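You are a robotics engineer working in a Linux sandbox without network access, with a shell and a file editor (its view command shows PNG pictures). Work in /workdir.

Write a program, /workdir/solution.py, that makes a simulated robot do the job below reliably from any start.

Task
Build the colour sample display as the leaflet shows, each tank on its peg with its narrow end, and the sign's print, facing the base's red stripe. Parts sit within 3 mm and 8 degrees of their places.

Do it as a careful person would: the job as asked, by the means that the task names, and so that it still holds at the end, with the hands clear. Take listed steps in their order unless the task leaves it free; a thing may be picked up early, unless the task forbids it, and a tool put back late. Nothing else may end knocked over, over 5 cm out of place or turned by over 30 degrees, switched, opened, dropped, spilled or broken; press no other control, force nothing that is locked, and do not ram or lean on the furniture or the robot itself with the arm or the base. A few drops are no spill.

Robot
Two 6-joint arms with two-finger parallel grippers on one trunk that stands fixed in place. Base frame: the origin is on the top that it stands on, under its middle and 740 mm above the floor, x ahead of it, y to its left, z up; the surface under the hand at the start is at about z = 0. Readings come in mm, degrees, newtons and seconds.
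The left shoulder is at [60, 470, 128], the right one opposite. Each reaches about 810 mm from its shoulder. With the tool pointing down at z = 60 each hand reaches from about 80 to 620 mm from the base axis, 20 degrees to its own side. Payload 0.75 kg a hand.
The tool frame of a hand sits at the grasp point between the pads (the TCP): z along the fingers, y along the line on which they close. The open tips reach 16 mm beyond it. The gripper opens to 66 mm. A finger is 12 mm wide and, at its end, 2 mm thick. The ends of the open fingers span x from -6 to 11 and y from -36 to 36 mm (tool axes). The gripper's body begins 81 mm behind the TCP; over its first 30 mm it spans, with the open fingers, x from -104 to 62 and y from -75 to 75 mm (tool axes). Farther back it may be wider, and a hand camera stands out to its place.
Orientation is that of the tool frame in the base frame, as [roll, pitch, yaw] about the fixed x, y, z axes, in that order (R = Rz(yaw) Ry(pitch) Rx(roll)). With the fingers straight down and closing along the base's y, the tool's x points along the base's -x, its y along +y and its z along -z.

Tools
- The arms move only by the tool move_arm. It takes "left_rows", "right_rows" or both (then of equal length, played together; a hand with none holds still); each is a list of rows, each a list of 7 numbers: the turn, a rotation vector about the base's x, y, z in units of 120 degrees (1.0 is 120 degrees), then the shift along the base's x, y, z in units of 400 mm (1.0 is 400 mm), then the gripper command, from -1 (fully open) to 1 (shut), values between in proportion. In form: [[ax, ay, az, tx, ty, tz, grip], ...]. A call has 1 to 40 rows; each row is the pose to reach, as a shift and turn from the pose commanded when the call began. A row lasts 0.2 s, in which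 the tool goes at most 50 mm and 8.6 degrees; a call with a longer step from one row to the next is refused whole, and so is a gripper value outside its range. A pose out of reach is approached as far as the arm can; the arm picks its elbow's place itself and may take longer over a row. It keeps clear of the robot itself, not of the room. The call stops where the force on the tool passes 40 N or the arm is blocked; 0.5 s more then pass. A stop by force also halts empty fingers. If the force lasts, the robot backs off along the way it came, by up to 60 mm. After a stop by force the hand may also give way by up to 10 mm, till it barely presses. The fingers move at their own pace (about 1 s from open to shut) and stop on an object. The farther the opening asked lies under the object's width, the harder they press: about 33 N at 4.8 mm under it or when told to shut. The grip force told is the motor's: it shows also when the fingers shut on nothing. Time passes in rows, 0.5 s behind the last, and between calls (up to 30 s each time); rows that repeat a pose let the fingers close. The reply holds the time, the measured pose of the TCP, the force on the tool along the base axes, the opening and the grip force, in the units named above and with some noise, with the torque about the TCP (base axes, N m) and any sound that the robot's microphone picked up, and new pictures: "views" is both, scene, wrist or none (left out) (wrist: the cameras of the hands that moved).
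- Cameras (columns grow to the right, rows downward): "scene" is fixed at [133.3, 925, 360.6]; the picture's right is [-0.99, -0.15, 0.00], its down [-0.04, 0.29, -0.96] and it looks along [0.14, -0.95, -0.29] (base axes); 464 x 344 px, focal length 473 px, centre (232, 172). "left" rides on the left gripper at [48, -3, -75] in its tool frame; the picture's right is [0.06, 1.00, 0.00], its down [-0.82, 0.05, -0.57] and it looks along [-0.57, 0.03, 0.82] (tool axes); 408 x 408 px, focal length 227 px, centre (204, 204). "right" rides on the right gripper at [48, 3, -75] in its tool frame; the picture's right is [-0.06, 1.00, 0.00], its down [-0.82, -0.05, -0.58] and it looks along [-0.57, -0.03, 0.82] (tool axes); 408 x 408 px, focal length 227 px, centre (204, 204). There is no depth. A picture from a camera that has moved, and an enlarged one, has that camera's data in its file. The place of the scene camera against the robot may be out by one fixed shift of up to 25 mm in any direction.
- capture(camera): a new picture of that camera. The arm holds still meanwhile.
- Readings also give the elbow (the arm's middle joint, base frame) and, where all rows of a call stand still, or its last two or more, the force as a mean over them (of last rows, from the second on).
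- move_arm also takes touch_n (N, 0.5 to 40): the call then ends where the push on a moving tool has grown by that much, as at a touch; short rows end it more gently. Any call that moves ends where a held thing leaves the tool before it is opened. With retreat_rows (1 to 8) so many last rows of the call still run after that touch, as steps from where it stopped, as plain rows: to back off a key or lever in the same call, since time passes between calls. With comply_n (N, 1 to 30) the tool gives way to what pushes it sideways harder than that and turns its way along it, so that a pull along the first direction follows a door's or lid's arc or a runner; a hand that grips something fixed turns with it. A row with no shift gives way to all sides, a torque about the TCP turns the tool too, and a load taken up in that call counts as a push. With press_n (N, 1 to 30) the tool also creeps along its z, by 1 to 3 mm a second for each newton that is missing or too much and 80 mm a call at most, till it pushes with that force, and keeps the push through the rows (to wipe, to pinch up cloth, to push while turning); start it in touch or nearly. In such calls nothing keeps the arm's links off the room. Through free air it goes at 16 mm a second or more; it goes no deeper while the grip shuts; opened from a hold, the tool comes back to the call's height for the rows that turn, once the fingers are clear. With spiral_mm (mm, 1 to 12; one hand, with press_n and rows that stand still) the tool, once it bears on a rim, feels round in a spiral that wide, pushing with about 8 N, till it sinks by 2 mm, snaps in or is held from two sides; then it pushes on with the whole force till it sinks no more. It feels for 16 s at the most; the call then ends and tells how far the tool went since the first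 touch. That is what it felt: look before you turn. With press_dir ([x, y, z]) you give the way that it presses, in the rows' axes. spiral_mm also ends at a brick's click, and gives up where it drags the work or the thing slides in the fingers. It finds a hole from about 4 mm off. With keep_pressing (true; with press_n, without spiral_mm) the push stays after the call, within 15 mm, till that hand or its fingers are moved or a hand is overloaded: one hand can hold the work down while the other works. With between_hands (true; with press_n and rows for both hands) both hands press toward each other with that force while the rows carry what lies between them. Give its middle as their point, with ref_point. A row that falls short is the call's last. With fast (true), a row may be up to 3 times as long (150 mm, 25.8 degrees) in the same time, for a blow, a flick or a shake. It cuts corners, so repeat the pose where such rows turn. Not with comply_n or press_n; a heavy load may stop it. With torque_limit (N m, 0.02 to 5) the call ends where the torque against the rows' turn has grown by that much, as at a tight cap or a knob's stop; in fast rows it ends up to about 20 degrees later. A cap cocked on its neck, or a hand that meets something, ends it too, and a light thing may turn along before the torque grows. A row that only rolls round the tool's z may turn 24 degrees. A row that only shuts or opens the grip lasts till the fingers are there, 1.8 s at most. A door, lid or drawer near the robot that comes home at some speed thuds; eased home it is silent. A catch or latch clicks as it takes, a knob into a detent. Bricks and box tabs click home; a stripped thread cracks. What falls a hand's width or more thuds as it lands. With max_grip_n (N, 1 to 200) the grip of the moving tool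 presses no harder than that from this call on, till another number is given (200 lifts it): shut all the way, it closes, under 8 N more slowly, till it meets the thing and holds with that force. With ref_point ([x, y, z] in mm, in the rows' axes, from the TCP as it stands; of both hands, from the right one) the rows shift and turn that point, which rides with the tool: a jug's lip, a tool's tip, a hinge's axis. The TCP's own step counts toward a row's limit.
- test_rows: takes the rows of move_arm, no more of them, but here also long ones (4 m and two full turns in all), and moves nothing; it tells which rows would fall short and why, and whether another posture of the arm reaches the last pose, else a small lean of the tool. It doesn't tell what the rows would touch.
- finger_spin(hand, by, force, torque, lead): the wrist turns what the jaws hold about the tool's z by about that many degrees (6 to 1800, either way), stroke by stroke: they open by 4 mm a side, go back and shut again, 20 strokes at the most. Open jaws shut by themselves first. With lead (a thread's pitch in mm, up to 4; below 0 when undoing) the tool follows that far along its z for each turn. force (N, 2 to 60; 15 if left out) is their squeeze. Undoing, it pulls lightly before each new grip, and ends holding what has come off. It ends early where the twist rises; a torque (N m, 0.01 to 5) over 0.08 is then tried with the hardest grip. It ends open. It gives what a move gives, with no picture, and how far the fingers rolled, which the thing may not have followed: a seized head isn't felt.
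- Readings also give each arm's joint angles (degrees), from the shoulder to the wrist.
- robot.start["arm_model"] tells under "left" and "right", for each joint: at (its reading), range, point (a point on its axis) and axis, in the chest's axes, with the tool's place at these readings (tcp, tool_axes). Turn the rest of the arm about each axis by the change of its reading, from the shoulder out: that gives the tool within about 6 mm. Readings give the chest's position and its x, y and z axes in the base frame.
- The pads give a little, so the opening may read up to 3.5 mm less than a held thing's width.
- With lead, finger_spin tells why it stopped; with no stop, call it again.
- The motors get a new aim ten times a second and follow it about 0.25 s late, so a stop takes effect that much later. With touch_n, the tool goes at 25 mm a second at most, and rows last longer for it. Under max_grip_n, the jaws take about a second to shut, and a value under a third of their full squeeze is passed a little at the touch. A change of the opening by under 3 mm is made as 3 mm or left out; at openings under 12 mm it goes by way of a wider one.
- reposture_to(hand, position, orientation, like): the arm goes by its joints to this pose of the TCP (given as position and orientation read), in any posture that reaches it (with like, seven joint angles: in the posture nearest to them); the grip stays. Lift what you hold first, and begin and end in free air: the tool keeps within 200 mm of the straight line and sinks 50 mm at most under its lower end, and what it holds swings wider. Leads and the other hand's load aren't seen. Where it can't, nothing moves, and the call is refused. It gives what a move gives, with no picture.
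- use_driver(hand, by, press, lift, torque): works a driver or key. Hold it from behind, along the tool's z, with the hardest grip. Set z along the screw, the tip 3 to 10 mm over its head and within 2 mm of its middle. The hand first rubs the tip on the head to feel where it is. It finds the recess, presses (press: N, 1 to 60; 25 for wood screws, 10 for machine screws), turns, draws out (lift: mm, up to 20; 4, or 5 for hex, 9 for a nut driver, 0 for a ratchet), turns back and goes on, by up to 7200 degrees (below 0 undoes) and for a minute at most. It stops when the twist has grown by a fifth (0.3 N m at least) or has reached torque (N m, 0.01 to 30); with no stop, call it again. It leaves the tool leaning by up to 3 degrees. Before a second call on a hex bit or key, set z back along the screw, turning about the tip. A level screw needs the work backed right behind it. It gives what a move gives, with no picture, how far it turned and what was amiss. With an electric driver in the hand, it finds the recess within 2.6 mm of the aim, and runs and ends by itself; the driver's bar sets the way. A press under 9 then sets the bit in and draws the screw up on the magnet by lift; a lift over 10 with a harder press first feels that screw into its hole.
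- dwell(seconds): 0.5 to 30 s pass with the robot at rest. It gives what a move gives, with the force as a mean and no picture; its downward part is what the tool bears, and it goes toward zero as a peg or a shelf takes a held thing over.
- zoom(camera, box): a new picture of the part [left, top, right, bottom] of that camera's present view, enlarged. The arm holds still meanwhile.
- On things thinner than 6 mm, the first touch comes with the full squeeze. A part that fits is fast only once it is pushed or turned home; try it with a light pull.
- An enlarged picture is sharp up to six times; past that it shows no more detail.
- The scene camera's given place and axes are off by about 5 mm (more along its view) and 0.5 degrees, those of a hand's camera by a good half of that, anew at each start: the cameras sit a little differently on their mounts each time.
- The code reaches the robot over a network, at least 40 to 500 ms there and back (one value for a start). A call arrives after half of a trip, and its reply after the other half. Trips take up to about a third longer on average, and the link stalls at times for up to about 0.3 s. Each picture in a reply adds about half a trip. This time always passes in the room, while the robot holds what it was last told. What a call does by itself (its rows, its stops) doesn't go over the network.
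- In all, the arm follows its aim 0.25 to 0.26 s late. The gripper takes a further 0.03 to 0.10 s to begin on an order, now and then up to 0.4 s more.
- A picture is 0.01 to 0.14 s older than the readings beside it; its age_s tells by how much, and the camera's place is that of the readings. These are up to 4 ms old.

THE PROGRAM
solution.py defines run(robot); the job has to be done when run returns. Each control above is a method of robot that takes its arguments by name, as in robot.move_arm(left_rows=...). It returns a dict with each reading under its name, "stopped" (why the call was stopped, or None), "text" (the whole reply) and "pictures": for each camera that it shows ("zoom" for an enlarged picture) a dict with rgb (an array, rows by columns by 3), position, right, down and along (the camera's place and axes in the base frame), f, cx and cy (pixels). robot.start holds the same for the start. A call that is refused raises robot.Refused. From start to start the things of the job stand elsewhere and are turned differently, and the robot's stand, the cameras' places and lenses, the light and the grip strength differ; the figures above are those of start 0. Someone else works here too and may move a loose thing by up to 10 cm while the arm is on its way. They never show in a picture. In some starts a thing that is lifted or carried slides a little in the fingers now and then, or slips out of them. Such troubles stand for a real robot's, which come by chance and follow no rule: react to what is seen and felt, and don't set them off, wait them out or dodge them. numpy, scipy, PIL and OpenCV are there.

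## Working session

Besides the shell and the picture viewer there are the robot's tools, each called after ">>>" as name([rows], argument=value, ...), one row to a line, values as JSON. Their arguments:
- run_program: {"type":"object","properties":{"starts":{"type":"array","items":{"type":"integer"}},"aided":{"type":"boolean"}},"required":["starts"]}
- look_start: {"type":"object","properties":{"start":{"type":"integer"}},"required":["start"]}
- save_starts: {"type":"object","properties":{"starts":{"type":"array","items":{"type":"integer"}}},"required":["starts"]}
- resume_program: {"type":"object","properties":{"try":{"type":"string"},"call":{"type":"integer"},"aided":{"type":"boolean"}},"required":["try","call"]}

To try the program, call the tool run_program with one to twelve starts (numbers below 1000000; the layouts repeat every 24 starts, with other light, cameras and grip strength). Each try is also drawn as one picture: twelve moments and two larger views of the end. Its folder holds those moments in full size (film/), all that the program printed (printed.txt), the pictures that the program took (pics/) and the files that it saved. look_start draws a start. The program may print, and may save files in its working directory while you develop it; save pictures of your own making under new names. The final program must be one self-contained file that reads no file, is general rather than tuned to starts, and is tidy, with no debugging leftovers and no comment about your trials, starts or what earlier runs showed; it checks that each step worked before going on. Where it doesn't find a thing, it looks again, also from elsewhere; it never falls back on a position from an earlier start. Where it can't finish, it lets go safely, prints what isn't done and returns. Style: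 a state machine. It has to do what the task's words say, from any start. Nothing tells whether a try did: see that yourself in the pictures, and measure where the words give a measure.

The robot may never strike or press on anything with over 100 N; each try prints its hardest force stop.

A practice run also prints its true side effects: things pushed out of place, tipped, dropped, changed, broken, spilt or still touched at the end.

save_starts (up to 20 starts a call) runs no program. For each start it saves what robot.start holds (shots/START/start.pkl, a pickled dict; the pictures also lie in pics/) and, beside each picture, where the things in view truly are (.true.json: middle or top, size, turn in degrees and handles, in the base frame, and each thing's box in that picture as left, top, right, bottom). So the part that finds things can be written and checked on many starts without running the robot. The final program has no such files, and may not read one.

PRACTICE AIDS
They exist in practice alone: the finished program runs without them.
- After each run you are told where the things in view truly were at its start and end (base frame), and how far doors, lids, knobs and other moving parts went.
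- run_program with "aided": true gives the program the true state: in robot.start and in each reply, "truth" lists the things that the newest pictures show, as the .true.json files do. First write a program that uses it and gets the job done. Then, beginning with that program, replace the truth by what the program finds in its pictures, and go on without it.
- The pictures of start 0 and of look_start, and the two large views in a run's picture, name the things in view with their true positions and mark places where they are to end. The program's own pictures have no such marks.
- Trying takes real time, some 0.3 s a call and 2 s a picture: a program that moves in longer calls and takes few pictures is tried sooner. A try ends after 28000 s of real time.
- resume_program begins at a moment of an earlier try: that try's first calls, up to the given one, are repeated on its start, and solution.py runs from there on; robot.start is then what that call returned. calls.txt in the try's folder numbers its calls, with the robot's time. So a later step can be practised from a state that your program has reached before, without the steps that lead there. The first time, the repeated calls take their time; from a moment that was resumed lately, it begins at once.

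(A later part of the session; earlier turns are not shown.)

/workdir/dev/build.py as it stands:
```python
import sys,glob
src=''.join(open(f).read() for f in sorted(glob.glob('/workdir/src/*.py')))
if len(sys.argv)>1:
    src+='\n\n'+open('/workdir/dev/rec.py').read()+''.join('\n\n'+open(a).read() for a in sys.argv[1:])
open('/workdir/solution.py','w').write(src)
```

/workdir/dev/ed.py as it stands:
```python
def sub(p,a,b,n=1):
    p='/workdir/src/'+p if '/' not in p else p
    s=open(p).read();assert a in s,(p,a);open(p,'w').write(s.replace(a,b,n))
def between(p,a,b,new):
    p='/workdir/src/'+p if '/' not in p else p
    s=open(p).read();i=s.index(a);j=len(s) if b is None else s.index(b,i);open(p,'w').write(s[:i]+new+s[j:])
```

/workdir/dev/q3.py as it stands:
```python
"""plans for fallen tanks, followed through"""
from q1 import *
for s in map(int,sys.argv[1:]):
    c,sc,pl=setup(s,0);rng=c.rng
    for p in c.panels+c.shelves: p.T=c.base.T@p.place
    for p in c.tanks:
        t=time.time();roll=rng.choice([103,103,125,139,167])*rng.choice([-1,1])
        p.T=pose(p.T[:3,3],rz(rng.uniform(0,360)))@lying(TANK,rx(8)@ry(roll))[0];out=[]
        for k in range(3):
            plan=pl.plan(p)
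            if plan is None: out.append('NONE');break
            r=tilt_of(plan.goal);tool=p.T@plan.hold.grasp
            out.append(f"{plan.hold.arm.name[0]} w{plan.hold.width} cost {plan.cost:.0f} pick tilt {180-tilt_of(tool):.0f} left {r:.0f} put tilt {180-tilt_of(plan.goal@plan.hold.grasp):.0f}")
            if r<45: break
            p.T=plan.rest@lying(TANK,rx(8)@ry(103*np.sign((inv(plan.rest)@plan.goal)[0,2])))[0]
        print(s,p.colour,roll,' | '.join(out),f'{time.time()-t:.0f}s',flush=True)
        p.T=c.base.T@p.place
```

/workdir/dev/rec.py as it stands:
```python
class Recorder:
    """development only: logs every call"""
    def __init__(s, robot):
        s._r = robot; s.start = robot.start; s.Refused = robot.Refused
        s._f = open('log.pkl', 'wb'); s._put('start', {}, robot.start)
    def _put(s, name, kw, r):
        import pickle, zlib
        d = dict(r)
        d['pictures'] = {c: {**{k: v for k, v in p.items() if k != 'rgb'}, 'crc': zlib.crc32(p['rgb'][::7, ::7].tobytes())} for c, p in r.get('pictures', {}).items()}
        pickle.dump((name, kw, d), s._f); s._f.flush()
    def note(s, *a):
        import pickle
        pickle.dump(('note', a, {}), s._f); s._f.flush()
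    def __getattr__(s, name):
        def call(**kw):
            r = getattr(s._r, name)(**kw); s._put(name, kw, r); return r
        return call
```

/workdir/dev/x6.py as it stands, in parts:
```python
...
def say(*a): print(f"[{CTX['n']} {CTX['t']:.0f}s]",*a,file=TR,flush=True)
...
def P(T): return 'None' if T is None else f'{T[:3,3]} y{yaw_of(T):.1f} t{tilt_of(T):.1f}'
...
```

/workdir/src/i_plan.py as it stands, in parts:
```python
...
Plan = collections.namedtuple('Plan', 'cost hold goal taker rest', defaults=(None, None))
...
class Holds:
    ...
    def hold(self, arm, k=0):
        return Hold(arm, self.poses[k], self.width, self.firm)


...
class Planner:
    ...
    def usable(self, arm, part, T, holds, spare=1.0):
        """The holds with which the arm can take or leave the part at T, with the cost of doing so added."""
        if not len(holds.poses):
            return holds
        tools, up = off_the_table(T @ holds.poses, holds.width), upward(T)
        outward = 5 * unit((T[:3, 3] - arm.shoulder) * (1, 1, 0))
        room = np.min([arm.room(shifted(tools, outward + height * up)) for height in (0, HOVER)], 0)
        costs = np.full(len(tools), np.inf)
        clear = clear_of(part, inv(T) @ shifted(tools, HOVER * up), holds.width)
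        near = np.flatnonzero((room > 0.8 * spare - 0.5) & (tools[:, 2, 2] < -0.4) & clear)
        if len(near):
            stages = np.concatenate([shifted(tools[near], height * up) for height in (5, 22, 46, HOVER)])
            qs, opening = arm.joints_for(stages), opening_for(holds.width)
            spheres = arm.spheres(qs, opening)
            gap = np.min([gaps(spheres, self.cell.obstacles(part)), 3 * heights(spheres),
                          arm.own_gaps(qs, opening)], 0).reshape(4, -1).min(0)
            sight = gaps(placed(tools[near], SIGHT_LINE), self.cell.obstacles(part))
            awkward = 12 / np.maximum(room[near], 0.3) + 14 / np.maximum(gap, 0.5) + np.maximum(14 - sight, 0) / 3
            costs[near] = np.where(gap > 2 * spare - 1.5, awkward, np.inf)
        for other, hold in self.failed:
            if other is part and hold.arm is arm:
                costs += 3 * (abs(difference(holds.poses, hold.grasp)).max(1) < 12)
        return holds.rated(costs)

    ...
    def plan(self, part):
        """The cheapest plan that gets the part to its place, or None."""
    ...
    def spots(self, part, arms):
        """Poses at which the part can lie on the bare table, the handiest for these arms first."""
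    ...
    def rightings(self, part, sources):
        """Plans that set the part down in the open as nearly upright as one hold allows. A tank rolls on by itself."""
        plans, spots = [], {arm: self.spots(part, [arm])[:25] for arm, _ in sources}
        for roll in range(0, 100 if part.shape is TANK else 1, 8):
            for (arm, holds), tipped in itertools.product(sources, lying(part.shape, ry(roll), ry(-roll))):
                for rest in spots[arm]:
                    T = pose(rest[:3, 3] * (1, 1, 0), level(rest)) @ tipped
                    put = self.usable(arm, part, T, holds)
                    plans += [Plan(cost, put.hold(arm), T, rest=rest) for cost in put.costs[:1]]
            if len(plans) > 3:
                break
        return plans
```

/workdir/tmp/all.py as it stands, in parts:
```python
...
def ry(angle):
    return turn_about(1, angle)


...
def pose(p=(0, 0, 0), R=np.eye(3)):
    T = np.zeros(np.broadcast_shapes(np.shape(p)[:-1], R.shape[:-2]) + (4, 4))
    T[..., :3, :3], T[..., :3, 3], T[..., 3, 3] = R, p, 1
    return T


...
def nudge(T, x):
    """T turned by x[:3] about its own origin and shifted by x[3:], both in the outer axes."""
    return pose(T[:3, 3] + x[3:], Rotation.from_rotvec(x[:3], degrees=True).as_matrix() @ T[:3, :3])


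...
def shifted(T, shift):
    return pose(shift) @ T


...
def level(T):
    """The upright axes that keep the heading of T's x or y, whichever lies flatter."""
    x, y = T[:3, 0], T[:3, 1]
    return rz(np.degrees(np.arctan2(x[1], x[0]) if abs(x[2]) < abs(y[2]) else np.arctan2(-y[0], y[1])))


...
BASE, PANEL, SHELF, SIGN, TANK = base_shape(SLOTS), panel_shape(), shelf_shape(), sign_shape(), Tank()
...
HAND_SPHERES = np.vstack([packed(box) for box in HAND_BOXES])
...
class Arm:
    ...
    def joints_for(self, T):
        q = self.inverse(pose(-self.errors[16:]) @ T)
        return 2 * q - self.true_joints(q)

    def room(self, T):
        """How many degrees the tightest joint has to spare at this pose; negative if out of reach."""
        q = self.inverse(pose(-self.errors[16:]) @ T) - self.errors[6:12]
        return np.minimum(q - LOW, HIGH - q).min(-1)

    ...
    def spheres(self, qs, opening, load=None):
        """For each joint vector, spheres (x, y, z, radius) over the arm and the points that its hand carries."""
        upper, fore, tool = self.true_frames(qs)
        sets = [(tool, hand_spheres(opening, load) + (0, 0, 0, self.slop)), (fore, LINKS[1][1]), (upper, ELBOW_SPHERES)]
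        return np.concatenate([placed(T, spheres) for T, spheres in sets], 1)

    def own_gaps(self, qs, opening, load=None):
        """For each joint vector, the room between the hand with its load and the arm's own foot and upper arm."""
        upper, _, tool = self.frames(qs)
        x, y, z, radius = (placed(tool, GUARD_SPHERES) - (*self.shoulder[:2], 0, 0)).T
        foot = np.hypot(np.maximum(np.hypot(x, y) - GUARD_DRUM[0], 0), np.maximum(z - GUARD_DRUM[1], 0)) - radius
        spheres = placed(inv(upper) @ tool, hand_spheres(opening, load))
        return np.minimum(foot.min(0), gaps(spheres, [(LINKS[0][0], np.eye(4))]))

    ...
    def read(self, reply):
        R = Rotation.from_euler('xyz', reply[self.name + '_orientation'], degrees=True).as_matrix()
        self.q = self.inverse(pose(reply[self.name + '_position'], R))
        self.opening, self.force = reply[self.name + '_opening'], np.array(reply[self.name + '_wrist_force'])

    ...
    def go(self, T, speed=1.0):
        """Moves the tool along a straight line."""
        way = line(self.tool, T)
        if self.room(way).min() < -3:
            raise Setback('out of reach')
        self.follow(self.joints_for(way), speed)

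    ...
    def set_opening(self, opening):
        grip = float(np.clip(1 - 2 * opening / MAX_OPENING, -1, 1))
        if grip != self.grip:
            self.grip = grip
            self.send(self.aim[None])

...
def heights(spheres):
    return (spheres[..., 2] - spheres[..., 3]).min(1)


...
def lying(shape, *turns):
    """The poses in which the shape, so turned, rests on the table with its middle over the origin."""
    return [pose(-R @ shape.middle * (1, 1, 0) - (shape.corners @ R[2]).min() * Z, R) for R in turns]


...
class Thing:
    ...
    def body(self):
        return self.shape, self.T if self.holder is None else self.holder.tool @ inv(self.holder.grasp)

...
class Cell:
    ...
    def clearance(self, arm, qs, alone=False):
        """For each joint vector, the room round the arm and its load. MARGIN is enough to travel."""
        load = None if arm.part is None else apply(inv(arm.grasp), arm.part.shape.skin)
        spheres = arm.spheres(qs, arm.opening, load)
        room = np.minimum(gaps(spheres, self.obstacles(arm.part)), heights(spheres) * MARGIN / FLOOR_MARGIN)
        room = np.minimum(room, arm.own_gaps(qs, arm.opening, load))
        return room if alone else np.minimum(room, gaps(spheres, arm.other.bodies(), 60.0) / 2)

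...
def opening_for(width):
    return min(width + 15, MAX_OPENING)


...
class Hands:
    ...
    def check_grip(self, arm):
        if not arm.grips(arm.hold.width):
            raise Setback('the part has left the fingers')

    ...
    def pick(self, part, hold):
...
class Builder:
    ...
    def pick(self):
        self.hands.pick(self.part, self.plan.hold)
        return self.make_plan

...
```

```bash
cd /workdir && cat > dev/e1.py <<'E'
from ed import *
sub('i_plan.py','''3 * heights(spheres),
                          arm.own_gaps(qs, opening)], 0)''','''3 * heights(spheres),
                          heights(spheres[:, :len(HAND_SPHERES)]) - 11, arm.own_gaps(qs, opening)], 0)''')
between('i_plan.py','        plans, spots = [], {arm',None,'''        plans, spots = [], {arm: self.spots(part, [arm])[:20] for arm, _ in sources}
        for roll in range(0, 100 if part.shape is TANK else 1, 10):
            extra = roll / 10 + 8 * (roll > 45)
            if extra + 8 > min((plan.cost for plan in plans), default=np.inf):
                break
            for (arm, holds), tipped in itertools.product(sources, lying(part.shape, ry(roll), ry(-roll))):
                for rest in spots[arm]:
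                    T = pose(rest[:3, 3] * (1, 1, 0), level(rest)) @ tipped
                    put = self.usable(arm, part, T, holds)
                    plans += [Plan(cost + extra, put.hold(arm), T, rest=rest) for cost in put.costs[:1]]
        return plans
''')
E
python3 -c "import sys;sys.path.insert(0,'dev');exec(open('dev/e1.py').read())"; cd dev; (timeout 500 python3 q3.py 2 13 > ../tmp/a.txt 2>&1 & timeout 500 python3 q3.py 10 17 > ../tmp/b.txt 2>&1; wait); cat ../tmp/a.txt ../tmp/b.txt
```

```text
2 blue -103 r w52 cost 13 pick tilt 21 left 40 put tilt 43 5s
2 purple 103 r w52 cost 9 pick tilt 35 left 20 put tilt 49 7s
2 black -125 r w52 cost 10 pick tilt 43 left 30 put tilt 53 5s
2 white -103 r w52 cost 10 pick tilt 21 left 30 put tilt 53 3s
2 red -103 r w52 cost 10 pick tilt 35 left 20 put tilt 49 3s
2 orange 103 r w52 cost 10 pick tilt 54 left 10 put tilt 39 5s
2 yellow -167 r w52 cost 22 pick tilt 56 left 70 put tilt 41 | r w52 cost 9 pick tilt 42 left 10 put tilt 52 16s
2 green 103 r w52 cost 13 pick tilt 21 left 40 put tilt 43 3s
13 blue 103 r w52 cost 9 pick tilt 42 left 10 put tilt 52 9s
13 purple 125 r w52 cost 11 pick tilt 43 left 30 put tilt 53 3s
13 black 103 r w52 cost 25 pick tilt 61 left 0 put tilt 42 4s
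13 white 103 r w52 cost 10 pick tilt 28 left 20 put tilt 56 4s
13 red 139 r w52 cost 12 pick tilt 43 left 40 put tilt 57 7s
13 orange -125 r w52 cost 11 pick tilt 56 left 30 put tilt 39 8s
13 yellow -103 r w52 cost 24 pick tilt 61 left 0 put tilt 42 4s
13 green 139 r w52 cost 18 pick tilt 46 left 40 put tilt 58 3s
10 blue 125 r w52 cost 17 pick tilt 42 left 40 put tilt 44 4s
10 purple -103 r w52 cost 29 pick tilt 61 left 0 put tilt 42 3s
10 black 103 r w52 cost 24 pick tilt 17 left 80 put tilt 38 | r w52 cost 12 pick tilt 21 left 40 put tilt 43 7s
10 white 167 r w52 cost 28 pick tilt 29 left 90 put tilt 49 | r w52 cost 23 pick tilt 17 left 80 put tilt 38 | r w52 cost 20 pick tilt 10 left 60 put tilt 37 24s
10 red 103 r w52 cost 25 pick tilt 61 left 0 put tilt 42 5s
10 orange -125 r w52 cost 10 pick tilt 43 left 30 put tilt 53 6s
10 yellow -103 r w52 cost 10 pick tilt 21 left 30 put tilt 53 3s
10 green -125 r w52 cost 10 pick tilt 43 left 30 put tilt 53 6s
17 blue 139 r w52 cost 12 pick tilt 43 left 40 put tilt 57 6s
17 purple -139 NONE 2s
17 black -103 r w52 cost 9 pick tilt 42 left 10 put tilt 52 3s
17 white 103 r w52 cost 9 pick tilt 42 left 10 put tilt 52 5s
17 red -167 r w52 cost 23 pick tilt 56 left 70 put tilt 41 | r w52 cost 10 pick tilt 54 left 10 put tilt 39 11s
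17 orange 103 r w52 cost 13 pick tilt 21 left 40 put tilt 43 3s
17 yellow 125 r w52 cost 13 pick tilt 29 left 40 put tilt 57 2s
17 green 125 r w52 cost 10 pick tilt 43 left 30 put tilt 53 3s
```

```bash
cd /workdir && cat > dev/x8.py <<'E'
def forced(robot,b,which):
    c=b.cell;rng=np.random.default_rng(int(robot.start['left_position'][0]*10+robot.start['right_position'][0]*1000));todo=which(c,rng);pick=Hands.pick
    def picked(s,part,hold):
        pick(s,part,hold);a=hold.arm
        if part in todo:
            todo.remove(part)
            for _ in range(50):
                tool=nudge(shifted(a.tool,rng.uniform(0,55)*Z),np.r_[rng.normal(0,14 if part.shape is TANK else 3,2),0,rng.normal(0,10,2),0])
                if a.room(tool)>3 and c.clearance(a,a.joints_for(tool)[None])[0]>6: a.go(tool,0.5);break
            say('FORCED DROP',part.name,P(part.body[1]));a.set_opening(opening_for(hold.width));a.set_opening(0);s.check_grip(a)
    Hands.pick=picked
E
cat > dev/x9.py <<'E'
HOOKS={'cell':lambda robot,b:forced(robot,b,lambda c,rng:[c.tanks[k] for k in rng.permutation(8)[:3]])}
E
python3 dev/build.py dev/x6.py dev/x8.py dev/x9.py && cd dev && timeout 400 python3 f1.py 3 2>&1 | tail -15
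```

```text
3 13 calls 457 rows 1854 45s ['shelf: the fingers did not get round the part', 'shelf: the fingers did not get round the part']
```

>>> run_program(starts=[0,1,2,3,4,5,6,7,20,21,22,23], aided=true)

```text
start 0: the program ran to its end; ended at 1738 s after 942 calls; force stops 0; side effects: none; picture: runs/018_start0/film.png
truly, at the start (base frame, mm): black display base middle [227.0, 12.0, 10.0], turned -170.0 degrees; stepped side panel middle [333.0, 395.0, 64.0], turned -98.0 degrees; stepped side panel middle [339.0, 440.0, 64.0], turned -98.0 degrees; pegged shelf middle [261.0, 238.0, 20.0], turned 4.0 degrees; pegged shelf middle [279.0, -164.0, 23.0], turned 9.0 degrees; red sample tank middle [427.0, -39.0, 13.0], turned -91.0 degrees; orange sample tank middle [364.0, -290.0, 13.0], turned 129.0 degrees; yellow sample tank middle [571.0, -222.0, 13.0], turned -38.0 degrees; green sample tank middle [208.0, -266.0, 13.0], turned -85.0 degrees; blue sample tank middle [123.0, -280.0, 13.0], turned 34.0 degrees; purple sample tank middle [284.0, -338.0, 13.0], turned -86.0 degrees; black sample tank middle [418.0, -428.0, 13.0], turned 107.0 degrees; white sample tank middle [457.0, -351.0, 13.0], turned -11.0 degrees; teal header sign middle [317.0, 352.0, 40.0], turned -8.0 degrees; shelf rest middle [279.0, -164.0, 8.0], turned 9.0 degrees; shelf rest middle [377.0, 231.0, 8.0], turned -19.0 degrees
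truly, at the end (base frame, mm): black display base middle [227.0, 12.0, 10.0], turned -170.0 degrees; stepped side panel middle [341.0, 23.0, 66.0], turned -170.0 degrees; stepped side panel middle [116.0, -17.0, 66.0], turned -170.0 degrees; pegged shelf middle [232.0, -16.0, 95.0], turned -170.0 degrees; pegged shelf middle [221.0, 47.0, 49.0], turned -170.0 degrees; red sample tank middle [302.0, 61.0, 69.0], turned -168.0 degrees; orange sample tank middle [251.0, 47.0, 69.0], turned -171.0 degrees; yellow sample tank middle [197.0, 44.0, 69.0], turned -173.0 degrees; green sample tank middle [142.0, 36.0, 69.0], turned -168.0 degrees; blue sample tank middle [312.0, -1.0, 107.0], turned -171.0 degrees; purple sample tank middle [259.0, -11.0, 107.0], turned -169.0 degrees; black sample tank middle [206.0, -21.0, 107.0], turned -170.0 degrees; white sample tank middle [153.0, -30.0, 107.0], turned -170.0 degrees; teal header sign middle [240.0, -57.0, 132.0], turned -170.0 degrees; teal vinyl stripe middle [352.0, 536.0, 70.0], turned -180.0 degrees; slotted rack middle [323.0, 397.0, 9.0], turned -98.0 degrees

start 1: the program ran to its end; ended at 1281 s after 749 calls; force stops 0; side effects: none; picture: runs/018_start1/film.png
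truly, at the start (base frame, mm): black display base middle [311.0, 57.0, 10.0], turned -82.0 degrees; stepped side panel middle [299.0, 362.0, 64.0], turned -85.0 degrees; stepped side panel middle [296.0, 407.0, 64.0], turned -85.0 degrees; pegged shelf middle [504.0, 121.0, 15.0], turned -92.0 degrees; pegged shelf middle [400.0, -178.0, 23.0], turned 1.0 degrees; orange sample tank middle [210.0, -284.0, 13.0], turned -86.0 degrees; yellow sample tank middle [436.0, -480.0, 13.0], turned -110.0 degrees; blue sample tank middle [395.0, -307.0, 13.0], turned 97.0 degrees; black sample tank middle [356.0, -395.0, 13.0], turned 10.0 degrees; white sample tank middle [492.0, -269.0, 13.0], turned -101.0 degrees; teal header sign middle [294.0, 317.0, 40.0], turned 5.0 degrees; shelf rest middle [400.0, -178.0, 8.0], turned 1.0 degrees; shelf rest middle [395.0, 248.0, 8.0], turned 3.0 degrees; sample display leaflet middle [655.0, -35.0, 133.0], turned -88.0 degrees; slotted rack middle [290.0, 361.0, 9.0], turned -85.0 degrees
truly, at the end (base frame, mm): black display base middle [311.0, 57.0, 10.0], turned -82.0 degrees; stepped side panel middle [304.0, 171.0, 66.0], turned -82.0 degrees; stepped side panel middle [337.0, -55.0, 66.0], turned -82.0 degrees; pegged shelf middle [276.0, 52.0, 57.0], turned -82.0 degrees; pegged shelf middle [340.0, 61.0, 95.0], turned 98.0 degrees; red sample tank middle [265.0, 132.0, 69.0], turned -80.0 degrees; orange sample tank middle [272.0, 79.0, 69.0], turned -81.0 degrees; yellow sample tank middle [281.0, 25.0, 69.0], turned -81.0 degrees; green sample tank middle [289.0, -28.0, 69.0], turned -80.0 degrees; blue sample tank middle [327.0, 141.0, 107.0], turned -83.0 degrees; purple sample tank middle [336.0, 88.0, 107.0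], turned -81.0 degrees; black sample tank middle [344.0, 35.0, 107.0], turned -82.0 degrees; white sample tank middle [352.0, -19.0, 107.0], turned -81.0 degrees; teal header sign middle [381.0, 67.0, 132.0], turned -82.0 degrees; slotted rack middle [290.0, 361.0, 9.0], turned -85.0 degrees; short black film piece middle [380.0, 612.0, 70.0], turned -180.0 degrees

start 2: the program ran to its end; ended at 369 s after 163 calls; force stops 0; side effects: none; picture: runs/018_start2/film.png
truly, at the start (base frame, mm): black display base middle [326.0, -72.0, 10.0], turned -91.0 degrees; stepped side panel middle [296.0, 325.0, 64.0], turned -88.0 degrees; stepped side panel middle [295.0, 370.0, 64.0], turned -88.0 degrees; pegged shelf middle [197.0, 168.0, 23.0], turned 169.0 degrees; pegged shelf middle [124.0, -271.0, 16.0], turned 2.0 degrees; red sample tank middle [461.0, -432.0, 13.0], turned 77.0 degrees; orange sample tank middle [466.0, -131.0, 13.0], turned -70.0 degrees; yellow sample tank middle [303.0, -398.0, 13.0], turned 50.0 degrees; green sample tank middle [495.0, -568.0, 13.0], turned -91.0 degrees; blue sample tank middle [614.0, -353.0, 13.0], turned -20.0 degrees; purple sample tank middle [472.0, -261.0, 13.0], turned -173.0 degrees; black sample tank middle [561.0, -452.0, 13.0], turned 118.0 degrees; white sample tank middle [486.0, -341.0, 13.0], turned -171.0 degrees; teal header sign middle [289.0, 280.0, 40.0], turned 2.0 degrees; shelf rest middle [265.0, 169.0, 8.0], turned -2.0 degrees; shelf rest middle [305.0, -266.0, 8.0], turned -3.0 degrees
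truly, at the end (base frame, mm): black display base middle [326.0, -72.0, 10.0], turned -91.0 degrees; stepped side panel middle [270.0, 289.0, 64.0], turned -88.0 degrees; stepped side panel middle [294.0, 370.0, 64.0], turned -88.0 degrees; pegged shelf middle [197.0, 168.0, 23.0], turned 169.0 degrees; pegged shelf middle [124.0, -271.0, 16.0], turned 2.0 degrees; red sample tank middle [461.0, -432.0, 13.0], turned 77.0 degrees; orange sample tank middle [466.0, -131.0, 13.0], turned -70.0 degrees; yellow sample tank middle [303.0, -398.0, 13.0], turned 50.0 degrees; green sample tank middle [495.0, -568.0, 13.0], turned -91.0 degrees; blue sample tank middle [614.0, -353.0, 13.0], turned -20.0 degrees; purple sample tank middle [472.0, -261.0, 13.0], turned -173.0 degrees; black sample tank middle [561.0, -452.0, 13.0], turned 118.0 degrees; white sample tank middle [486.0, -341.0, 13.0], turned -171.0 degrees; teal header sign middle [289.0, 278.0, 40.0], turned 2.0 degrees; teal vinyl stripe middle [402.0, 436.0, 70.0], turned -180.0 degrees; short black film piece middle [380.0, 512.0, 70.0], turned -180.0 degrees
Not done: side panel, there is no way to take it to its place.
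Not done: side panel, as an earlier step is not done.
Not done: shelf, as an earlier step is not done.
Not done: shelf, as an earlier step is not done.
Not done: blue tank, as an earlier step is not done.
Not done: purple tank, as an earlier step is not done.
Not done: black tank, as an earlier step is not done.
Not done: white tank, as an earlier step is not done.
Not done: red tank, as an earlier step is not done.
Not done: orange tank, as an earlier step is not done.
Not done: yellow tank, as an earlier step is not done.
Not done: green tank, as an earlier step is not done.
Not done: sign, as an earlier step is not done.

start 3: the program ran to its end; ended at 1361 s after 711 calls; force stops 0; side effects: none; picture: runs/018_start3/film.png
truly, at the start (base frame, mm): black display base middle [277.0, -36.0, 10.0], turned 4.0 degrees; stepped side panel middle [325.0, 347.0, 64.0], turned -94.0 degrees; stepped side panel middle [328.0, 391.0, 64.0], turned -94.0 degrees; pegged shelf middle [380.0, 159.0, 23.0], turned -9.0 degrees; pegged shelf middle [330.0, -247.0, 23.0], turned 9.0 degrees; red sample tank middle [403.0, -363.0, 13.0], turned -17.0 degrees; orange sample tank middle [389.0, -471.0, 13.0], turned 126.0 degrees; yellow sample tank middle [597.0, -302.0, 13.0], turned -153.0 degrees; green sample tank middle [235.0, -352.0, 13.0], turned 47.0 degrees; blue sample tank middle [500.0, -387.0, 13.0], turned 151.0 degrees; purple sample tank middle [515.0, -141.0, 13.0], turned -126.0 degrees; black sample tank middle [218.0, -438.0, 13.0], turned 179.0 degrees; white sample tank middle [485.0, -6.0, 13.0], turned -7.0 degrees; teal header sign middle [313.0, 302.0, 40.0], turned -4.0 degrees; shelf rest middle [380.0, 159.0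, 8.0], turned -9.0 degrees; shelf rest middle [330.0, -247.0, 8.0], turned 9.0 degrees
truly, at the end (base frame, mm): black display base middle [277.0, -35.0, 10.0], turned 4.0 degrees; stepped side panel middle [163.0, -34.0, 66.0], turned 4.0 degrees; stepped side panel middle [390.0, -18.0, 66.0], turned 4.0 degrees; pegged shelf middle [280.0, -71.0, 57.0], turned 4.0 degrees; pegged shelf middle [275.0, -7.0, 95.0], turned -176.0 degrees; orange sample tank middle [253.0, -73.0, 69.0], turned 3.0 degrees; yellow sample tank middle [307.0, -69.0, 69.0], turned 2.0 degrees; green sample tank middle [361.0, -65.0, 69.0], turned 6.0 degrees; blue sample tank middle [195.0, -12.0, 107.0], turned 4.0 degrees; purple sample tank middle [248.0, -9.0, 107.0], turned 5.0 degrees; black sample tank middle [302.0, -5.0, 107.0], turned 4.0 degrees; white sample tank middle [356.0, -1.0, 107.0], turned 3.0 degrees; teal header sign middle [272.0, 35.0, 132.0], turned 4.0 degrees; teal vinyl stripe middle [402.0, 486.0, 70.0], turned -180.0 degrees; short black film piece middle [380.0, 562.0, 70.0], turned -180.0 degrees; slotted rack middle [315.0, 348.0, 9.0], turned -94.0 degrees

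start 4: the program ran to its end; ended at 2668 s after 1462 calls; force stops 0; side effects: none; picture: runs/018_start4/film.png
truly, at the start (base frame, mm): black display base middle [298.0, -23.0, 10.0], turned -83.0 degrees; stepped side panel middle [329.0, 344.0, 64.0], turned -87.0 degrees; stepped side panel middle [327.0, 389.0, 64.0], turned -87.0 degrees; pegged shelf middle [413.0, 225.0, 23.0], turned 4.0 degrees; pegged shelf middle [391.0, -226.0, 23.0], turned 2.0 degrees; red sample tank middle [509.0, -420.0, 13.0], turned -90.0 degrees; orange sample tank middle [435.0, -331.0, 13.0], turned -73.0 degrees; yellow sample tank middle [301.0, -492.0, 13.0], turned -167.0 degrees; green sample tank middle [275.0, -311.0, 13.0], turned -57.0 degrees; blue sample tank middle [353.0, -393.0, 13.0], turned -22.0 degrees; purple sample tank middle [565.0, -361.0, 13.0], turned -84.0 degrees; black sample tank middle [197.0, -402.0, 13.0], turned -11.0 degrees; white sample tank middle [468.0, -113.0, 13.0], turned -130.0 degrees; teal header sign middle [322.0, 299.0, 40.0], turned 3.0 degrees; shelf rest middle [367.0, 228.0, 8.0], turned -12.0 degrees; shelf rest middle [391.0, -226.0, 8.0], turned 2.0 degrees
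truly, at the end (base frame, mm): black display base middle [299.0, -22.0, 10.0], turned -83.0 degrees; stepped side panel middle [295.0, 92.0, 66.0], turned -83.0 degrees; stepped side panel middle [321.0, -134.0, 66.0], turned -83.0 degrees; pegged shelf middle [327.0, -19.0, 95.0], turned -83.0 degrees; pegged shelf middle [263.0, -26.0, 57.0], turned -84.0 degrees; red sample tank middle [254.0, 54.0, 69.0], turned -85.0 degrees; yellow sample tank middle [267.0, -53.0, 69.0], turned -84.0 degrees; green sample tank middle [272.0, -107.0, 69.0], turned -84.0 degrees; blue sample tank middle [318.0, 61.0, 107.0], turned -83.0 degrees; purple sample tank middle [324.0, 8.0, 107.0], turned -85.0 degrees; black sample tank middle [89.0, -163.0, 13.0], turned -85.0 degrees; white sample tank middle [337.0, -99.0, 107.0], turned -82.0 degrees; teal header sign middle [370.0, -21.0, 132.0], turned -83.0 degrees; teal vinyl stripe middle [402.0, 486.0, 70.0], turned -180.0 degrees; short black film piece middle [380.0, 562.0, 70.0], turned -180.0 degrees; slotted rack middle [320.0, 344.0, 9.0], turned -87.0 degrees
Not done: black tank, the part is not where it was.

start 5: the program ran to its end; ended at 1454 s after 779 calls; force stops 0; side effects: none; picture: runs/018_start5/film.png
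truly, at the start (base frame, mm): black display base middle [304.0, 12.0, 10.0], turned 178.0 degrees; stepped side panel middle [461.0, 352.0, 64.0], turned -102.0 degrees; stepped side panel middle [471.0, 396.0, 64.0], turned -102.0 degrees; pegged shelf middle [376.0, 170.0, 23.0], turned 2.0 degrees; pegged shelf middle [248.0, -176.0, 7.0], turned -163.0 degrees; red sample tank middle [499.0, -142.0, 13.0], turned 159.0 degrees; orange sample tank middle [438.0, -378.0, 13.0], turned -66.0 degrees; yellow sample tank middle [582.0, -477.0, 13.0], turned 27.0 degrees; green sample tank middle [529.0, -393.0, 13.0], turned 63.0 degrees; blue sample tank middle [448.0, -285.0, 13.0], turned 85.0 degrees; purple sample tank middle [572.0, -284.0, 13.0], turned -118.0 degrees; black sample tank middle [198.0, -412.0, 13.0], turned 35.0 degrees; white sample tank middle [231.0, -327.0, 13.0], turned -123.0 degrees; teal header sign middle [443.0, 310.0, 40.0], turned -12.0 degrees; shelf rest middle [376.0, -214.0, 8.0], turned -3.0 degrees; shelf rest middle [376.0, 170.0, 8.0], turned 2.0 degrees
truly, at the end (base frame, mm): black display base middle [304.0, 12.0, 10.0], turned 178.0 degrees; stepped side panel middle [418.0, 0.0, 66.0], turned 178.0 degrees; stepped side panel middle [190.0, 7.0, 66.0], turned 178.0 degrees; pegged shelf middle [303.0, -15.0, 95.0], turned 178.0 degrees; pegged shelf middle [305.0, 48.0, 57.0], turned 178.0 degrees; red sample tank middle [386.0, 46.0, 69.0], turned 178.0 degrees; orange sample tank middle [332.0, 48.0, 69.0], turned 178.0 degrees; yellow sample tank middle [278.0, 50.0, 69.0], turned 178.0 degrees; green sample tank middle [224.0, 51.0, 69.0], turned 178.0 degrees; blue sample tank middle [384.0, -18.0, 107.0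], turned 179.0 degrees; purple sample tank middle [330.0, -16.0, 107.0], turned 178.0 degrees; black sample tank middle [277.0, -14.0, 107.0], turned 178.0 degrees; white sample tank middle [222.0, -12.0, 107.0], turned 178.0 degrees; teal header sign middle [302.0, -57.0, 132.0], turned 178.0 degrees; teal vinyl stripe middle [402.0, 486.0, 70.0], turned -180.0 degrees; short black film piece middle [380.0, 562.0, 70.0], turned -180.0 degrees

start 6: the program ran to its end; ended at 1306 s after 783 calls; force stops 0; side effects: none; picture: runs/018_start6/film.png
truly, at the start (base frame, mm): black display base middle [271.0, 43.0, 10.0], turned 168.0 degrees; stepped side panel middle [341.0, 355.0, 64.0], turned -74.0 degrees; stepped side panel middle [329.0, 398.0, 64.0], turned -74.0 degrees; pegged shelf middle [377.0, 225.0, 23.0], turned -7.0 degrees; pegged shelf middle [277.0, -129.0, 17.0], turned -179.0 degrees; red sample tank middle [359.0, -441.0, 13.0], turned 4.0 degrees; orange sample tank middle [316.0, -305.0, 13.0], turned -180.0 degrees; yellow sample tank middle [664.0, -272.0, 13.0], turned -105.0 degrees; green sample tank middle [216.0, -264.0, 13.0], turned -149.0 degrees; blue sample tank middle [20.0, -305.0, 13.0], turned 22.0 degrees; purple sample tank middle [483.0, -250.0, 13.0], turned -76.0 degrees; black sample tank middle [363.0, -226.0, 13.0], turned -92.0 degrees; white sample tank middle [427.0, -348.0, 13.0], turned 73.0 degrees; teal header sign middle [345.0, 309.0, 40.0], turned 16.0 degrees; shelf rest middle [356.0, -153.0, 8.0], turned 9.0 degrees; shelf rest middle [364.0, 221.0, 8.0], turned 16.0 degrees
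truly, at the end (base frame, mm): black display base middle [271.0, 44.0, 10.0], turned 168.0 degrees; stepped side panel middle [381.0, 12.0, 66.0], turned 168.0 degrees; stepped side panel middle [157.0, 58.0, 66.0], turned 168.0 degrees; pegged shelf middle [278.0, 80.0, 57.0], turned 168.0 degrees; pegged shelf middle [266.0, 17.0, 95.0], turned 168.0 degrees; red sample tank middle [357.0, 63.0, 69.0], turned 166.0 degrees; orange sample tank middle [304.0, 74.0, 69.0], turned 169.0 degrees; yellow sample tank middle [252.0, 85.0, 69.0], turned 167.0 degrees; green sample tank middle [198.0, 96.0, 69.0], turned 168.0 degrees; blue sample tank middle [345.0, 0.0, 107.0], turned 168.0 degrees; purple sample tank middle [293.0, 11.0, 107.0], turned 168.0 degrees; black sample tank middle [240.0, 22.0, 107.0], turned 168.0 degrees; white sample tank middle [187.0, 33.0, 107.0], turned 168.0 degrees; teal header sign middle [257.0, -25.0, 132.0], turned 168.0 degrees; teal vinyl stripe middle [352.0, 536.0, 70.0], turned -180.0 degrees; slotted rack middle [332.0, 352.0, 9.0], turned -74.0 degrees

start 7: the program ran to its end; ended at 1269 s after 734 calls; force stops 0; side effects: none; picture: runs/018_start7/film.png
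truly, at the start (base frame, mm): black display base middle [271.0, 36.0, 10.0], turned -87.0 degrees; stepped side panel middle [442.0, 393.0, 64.0], turned -86.0 degrees; stepped side panel middle [439.0, 437.0, 64.0], turned -86.0 degrees; pegged shelf middle [277.0, 243.0, 23.0], turned 1.0 degrees; pegged shelf middle [192.0, -170.0, 23.0], turned -7.0 degrees; red sample tank middle [376.0, -386.0, 13.0], turned 160.0 degrees; orange sample tank middle [610.0, -207.0, 13.0], turned 12.0 degrees; yellow sample tank middle [514.0, -234.0, 13.0], turned -60.0 degrees; green sample tank middle [140.0, -320.0, 13.0], turned -100.0 degrees; blue sample tank middle [415.0, -8.0, 13.0], turned -97.0 degrees; purple sample tank middle [527.0, -377.0, 13.0], turned 81.0 degrees; black sample tank middle [225.0, -402.0, 13.0], turned 105.0 degrees; white sample tank middle [390.0, -278.0, 13.0], turned -70.0 degrees; teal header sign middle [437.0, 347.0, 40.0], turned 4.0 degrees; shelf rest middle [234.0, -187.0, 8.0], turned -5.0 degrees; shelf rest middle [277.0, 243.0, 8.0], turned 1.0 degrees
truly, at the end (base frame, mm): black display base middle [271.0, 36.0, 10.0], turned -87.0 degrees; stepped side panel middle [273.0, 151.0, 66.0], turned -87.0 degrees; stepped side panel middle [287.0, -77.0, 66.0], turned -87.0 degrees; pegged shelf middle [299.0, 38.0, 95.0], turned 94.0 degrees; pegged shelf middle [236.0, 35.0, 57.0], turned -86.0 degrees; red sample tank middle [230.0, 116.0, 69.0], turned -86.0 degrees; orange sample tank middle [234.0, 62.0, 69.0], turned -85.0 degrees; yellow sample tank middle [237.0, 8.0, 69.0], turned -86.0 degrees; green sample tank middle [241.0, -46.0, 69.0], turned -86.0 degrees; blue sample tank middle [294.0, 118.0, 107.0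], turned -86.0 degrees; purple sample tank middle [297.0, 65.0, 107.0], turned -86.0 degrees; black sample tank middle [301.0, 11.0, 107.0], turned -87.0 degrees; white sample tank middle [305.0, -43.0, 107.0], turned -86.0 degrees; teal header sign middle [341.0, 41.0, 132.0], turned -86.0 degrees; teal vinyl stripe middle [352.0, 536.0, 70.0], turned -180.0 degrees; short black film piece middle [330.0, 612.0, 70.0], turned -180.0 degrees

start 20: the program ran to its end; ended at 954 s after 613 calls; force stops 0; side effects: none; picture: runs/018_start20/film.png
truly, at the start (base frame, mm): black display base middle [242.0, 7.0, 10.0], turned 163.0 degrees; stepped side panel middle [367.0, 315.0, 64.0], turned -93.0 degrees; stepped side panel middle [369.0, 360.0, 64.0], turned -93.0 degrees; pegged shelf middle [506.0, 100.0, 7.0], turned 86.0 degrees; pegged shelf middle [332.0, -217.0, 23.0], turned 8.0 degrees; red sample tank middle [500.0, -193.0, 13.0], turned -13.0 degrees; orange sample tank middle [107.0, -321.0, 13.0], turned -19.0 degrees; yellow sample tank middle [656.0, -448.0, 13.0], turned 87.0 degrees; green sample tank middle [394.0, -495.0, 13.0], turned -3.0 degrees; blue sample tank middle [328.0, -350.0, 13.0], turned -93.0 degrees; purple sample tank middle [462.0, -371.0, 13.0], turned 131.0 degrees; black sample tank middle [199.0, -404.0, 13.0], turned -159.0 degrees; white sample tank middle [474.0, -116.0, 13.0], turned -30.0 degrees; teal header sign middle [355.0, 270.0, 40.0], turned -3.0 degrees; shelf rest middle [332.0, -217.0, 8.0], turned 8.0 degrees; shelf rest middle [380.0, 200.0, 8.0], turned 0.0 degrees
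truly, at the end (base frame, mm): black display base middle [242.0, 7.0, 10.0], turned 163.0 degrees; stepped side panel middle [349.0, -35.0, 66.0], turned 164.0 degrees; stepped side panel middle [130.0, 31.0, 66.0], turned 163.0 degrees; pegged shelf middle [234.0, -20.0, 95.0], turned 163.0 degrees; pegged shelf middle [253.0, 42.0, 57.0], turned -17.0 degrees; red sample tank middle [330.0, 18.0, 69.0], turned 163.0 degrees; orange sample tank middle [278.0, 34.0, 69.0], turned 163.0 degrees; yellow sample tank middle [227.0, 50.0, 69.0], turned 166.0 degrees; blue sample tank middle [312.0, -43.0, 107.0], turned 163.0 degrees; purple sample tank middle [260.0, -28.0, 107.0], turned 161.0 degrees; black sample tank middle [209.0, -12.0, 107.0], turned 164.0 degrees; white sample tank middle [157.0, 4.0, 107.0], turned 163.0 degrees; teal header sign middle [223.0, -61.0, 132.0], turned 163.0 degrees; teal vinyl stripe middle [402.0, 486.0, 70.0], turned -180.0 degrees; short black film piece middle [380.0, 562.0, 70.0], turned -180.0 degrees; slotted rack middle [356.0, 316.0, 9.0], turned -93.0 degrees

start 21: the program ran to its end; ended at 1461 s after 791 calls; force stops 0; side effects: none; picture: runs/018_start21/film.png
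truly, at the start (base frame, mm): black display base middle [377.0, 57.0, 10.0], turned 84.0 degrees; stepped side panel middle [351.0, 377.0, 64.0], turned -92.0 degrees; stepped side panel middle [353.0, 422.0, 64.0], turned -92.0 degrees; pegged shelf middle [341.0, 257.0, 23.0], turned 2.0 degrees; pegged shelf middle [342.0, -166.0, 23.0], turned 2.0 degrees; orange sample tank middle [358.0, -413.0, 13.0], turned -82.0 degrees; yellow sample tank middle [530.0, -351.0, 13.0], turned 114.0 degrees; green sample tank middle [97.0, -326.0, 13.0], turned 3.0 degrees; blue sample tank middle [243.0, -418.0, 13.0], turned 0.0 degrees; purple sample tank middle [351.0, -310.0, 13.0], turned 48.0 degrees; black sample tank middle [116.0, -75.0, 13.0], turned -20.0 degrees; white sample tank middle [180.0, -61.0, 13.0], turned 177.0 degrees; teal header sign middle [340.0, 333.0, 40.0], turned -2.0 degrees; shelf rest middle [342.0, -166.0, 8.0], turned 2.0 degrees; sample display leaflet middle [621.0, 8.0, 133.0], turned -90.0 degrees; slotted rack middle [342.0, 378.0, 9.0], turned -92.0 degrees
truly, at the end (base frame, mm): black display base middle [377.0, 56.0, 10.0], turned 84.0 degrees; stepped side panel middle [356.0, -56.0, 66.0], turned 84.0 degrees; stepped side panel middle [381.0, 170.0, 66.0], turned 84.0 degrees; pegged shelf middle [350.0, 59.0, 95.0], turned 84.0 degrees; pegged shelf middle [414.0, 52.0, 57.0], turned 84.0 degrees; red sample tank middle [405.0, -29.0, 69.0], turned 83.0 degrees; orange sample tank middle [411.0, 24.0, 69.0], turned 85.0 degrees; yellow sample tank middle [417.0, 78.0, 69.0], turned 82.0 degrees; green sample tank middle [423.0, 132.0, 69.0], turned 84.0 degrees; blue sample tank middle [341.0, -22.0, 107.0], turned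 84.0 degrees; purple sample tank middle [348.0, 32.0, 107.0], turned 84.0 degrees; black sample tank middle [353.0, 86.0, 107.0], turned 84.0 degrees; white sample tank middle [359.0, 139.0, 107.0], turned 84.0 degrees; teal header sign middle [308.0, 64.0, 132.0], turned 84.0 degrees; teal vinyl stripe middle [352.0, 536.0, 70.0], turned -180.0 degrees; slotted rack middle [346.0, 388.0, 9.0], turned -88.0 degrees

start 22: the program ran to its end; ended at 1412 s after 761 calls; force stops 0; side effects: none; picture: runs/018_start22/film.png
truly, at the start (base frame, mm): black display base middle [276.0, 61.0, 10.0], turned 0.0 degrees; stepped side panel middle [413.0, 399.0, 64.0], turned -105.0 degrees; stepped side panel middle [425.0, 442.0, 64.0], turned -105.0 degrees; pegged shelf middle [295.0, 259.0, 23.0], turned 0.0 degrees; pegged shelf middle [339.0, -187.0, 23.0], turned -2.0 degrees; red sample tank middle [346.0, -304.0, 13.0], turned -92.0 degrees; orange sample tank middle [634.0, -213.0, 13.0], turned 125.0 degrees; yellow sample tank middle [436.0, -90.0, 13.0], turned -87.0 degrees; green sample tank middle [53.0, -203.0, 13.0], turned -44.0 degrees; blue sample tank middle [315.0, -69.0, 13.0], turned 72.0 degrees; purple sample tank middle [290.0, -428.0, 13.0], turned -148.0 degrees; black sample tank middle [143.0, -141.0, 13.0], turned 173.0 degrees; white sample tank middle [550.0, -213.0, 13.0], turned 50.0 degrees; teal header sign middle [392.0, 358.0, 40.0], turned -15.0 degrees; sample display leaflet middle [581.0, 52.0, 133.0], turned -90.0 degrees; slotted rack middle [404.0, 401.0, 9.0], turned -105.0 degrees
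truly, at the end (base frame, mm): black display base middle [276.0, 61.0, 10.0], turned 0.0 degrees; stepped side panel middle [162.0, 71.0, 66.0], turned 0.0 degrees; stepped side panel middle [390.0, 70.0, 66.0], turned 0.0 degrees; pegged shelf middle [276.0, 90.0, 95.0], turned 180.0 degrees; pegged shelf middle [276.0, 26.0, 57.0], turned 0.0 degrees; red sample tank middle [195.0, 27.0, 69.0], turned 0.0 degrees; orange sample tank middle [249.0, 26.0, 69.0], turned 2.0 degrees; yellow sample tank middle [303.0, 26.0, 69.0], turned -2.0 degrees; green sample tank middle [357.0, 26.0, 69.0], turned -2.0 degrees; blue sample tank middle [196.0, 90.0, 107.0], turned 0.0 degrees; purple sample tank middle [250.0, 90.0, 107.0], turned -1.0 degrees; black sample tank middle [304.0, 89.0, 107.0], turned 0.0 degrees; white sample tank middle [358.0, 89.0, 107.0], turned 1.0 degrees; teal header sign middle [275.0, 132.0, 132.0], turned 0.0 degrees; teal vinyl stripe middle [352.0, 536.0, 70.0], turned -180.0 degrees; short black film piece middle [330.0, 612.0, 70.0], turned -180.0 degrees

start 23: the program ran to its end; ended at 1439 s after 762 calls; force stops 0; side effects: none; picture: runs/018_start23/film.png
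truly, at the start (base frame, mm): black display base middle [326.0, -53.0, 10.0], turned -89.0 degrees; stepped side panel middle [359.0, 308.0, 64.0], turned -87.0 degrees; stepped side panel middle [356.0, 353.0, 64.0], turned -87.0 degrees; pegged shelf middle [285.0, 183.0, 22.0], turned 18.0 degrees; pegged shelf middle [353.0, -259.0, 23.0], turned 2.0 degrees; red sample tank middle [271.0, -575.0, 13.0], turned -16.0 degrees; orange sample tank middle [330.0, -429.0, 13.0], turned 21.0 degrees; yellow sample tank middle [452.0, -111.0, 13.0], turned -166.0 degrees; green sample tank middle [80.0, -266.0, 13.0], turned -51.0 degrees; blue sample tank middle [456.0, -438.0, 13.0], turned 176.0 degrees; purple sample tank middle [549.0, -473.0, 13.0], turned 78.0 degrees; black sample tank middle [486.0, -334.0, 13.0], turned 60.0 degrees; white sample tank middle [453.0, -570.0, 13.0], turned -132.0 degrees; teal header sign middle [352.0, 262.0, 40.0], turned 3.0 degrees; teal vinyl stripe middle [402.0, 436.0, 70.0], turned -180.0 degrees; short black film piece middle [380.0, 512.0, 70.0], turned -180.0 degrees
truly, at the end (base frame, mm): black display base middle [326.0, -53.0, 10.0], turned -89.0 degrees; stepped side panel middle [334.0, 61.0, 66.0], turned -89.0 degrees; stepped side panel middle [337.0, -167.0, 66.0], turned -89.0 degrees; pegged shelf middle [290.0, -53.0, 57.0], turned -89.0 degrees; pegged shelf middle [354.0, -53.0, 95.0], turned 91.0 degrees; orange sample tank middle [290.0, -26.0, 69.0], turned -87.0 degrees; yellow sample tank middle [291.0, -80.0, 69.0], turned -88.0 degrees; green sample tank middle [291.0, -135.0, 69.0], turned -89.0 degrees; blue sample tank middle [354.0, 28.0, 107.0], turned -89.0 degrees; purple sample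 tank middle [354.0, -26.0, 107.0], turned -89.0 degrees; black sample tank middle [355.0, -80.0, 107.0], turned -89.0 degrees; white sample tank middle [356.0, -134.0, 107.0], turned -89.0 degrees; teal header sign middle [396.0, -51.0, 132.0], turned -89.0 degrees; short black film piece middle [380.0, 512.0, 70.0], turned -180.0 degrees; slotted rack middle [349.0, 308.0, 9.0], turned -87.0 degrees; orange felt squeegee middle [279.0, 530.0, 5.0], turned -86.0 degrees
Not done: red tank, there is no way to take it to its place.
```

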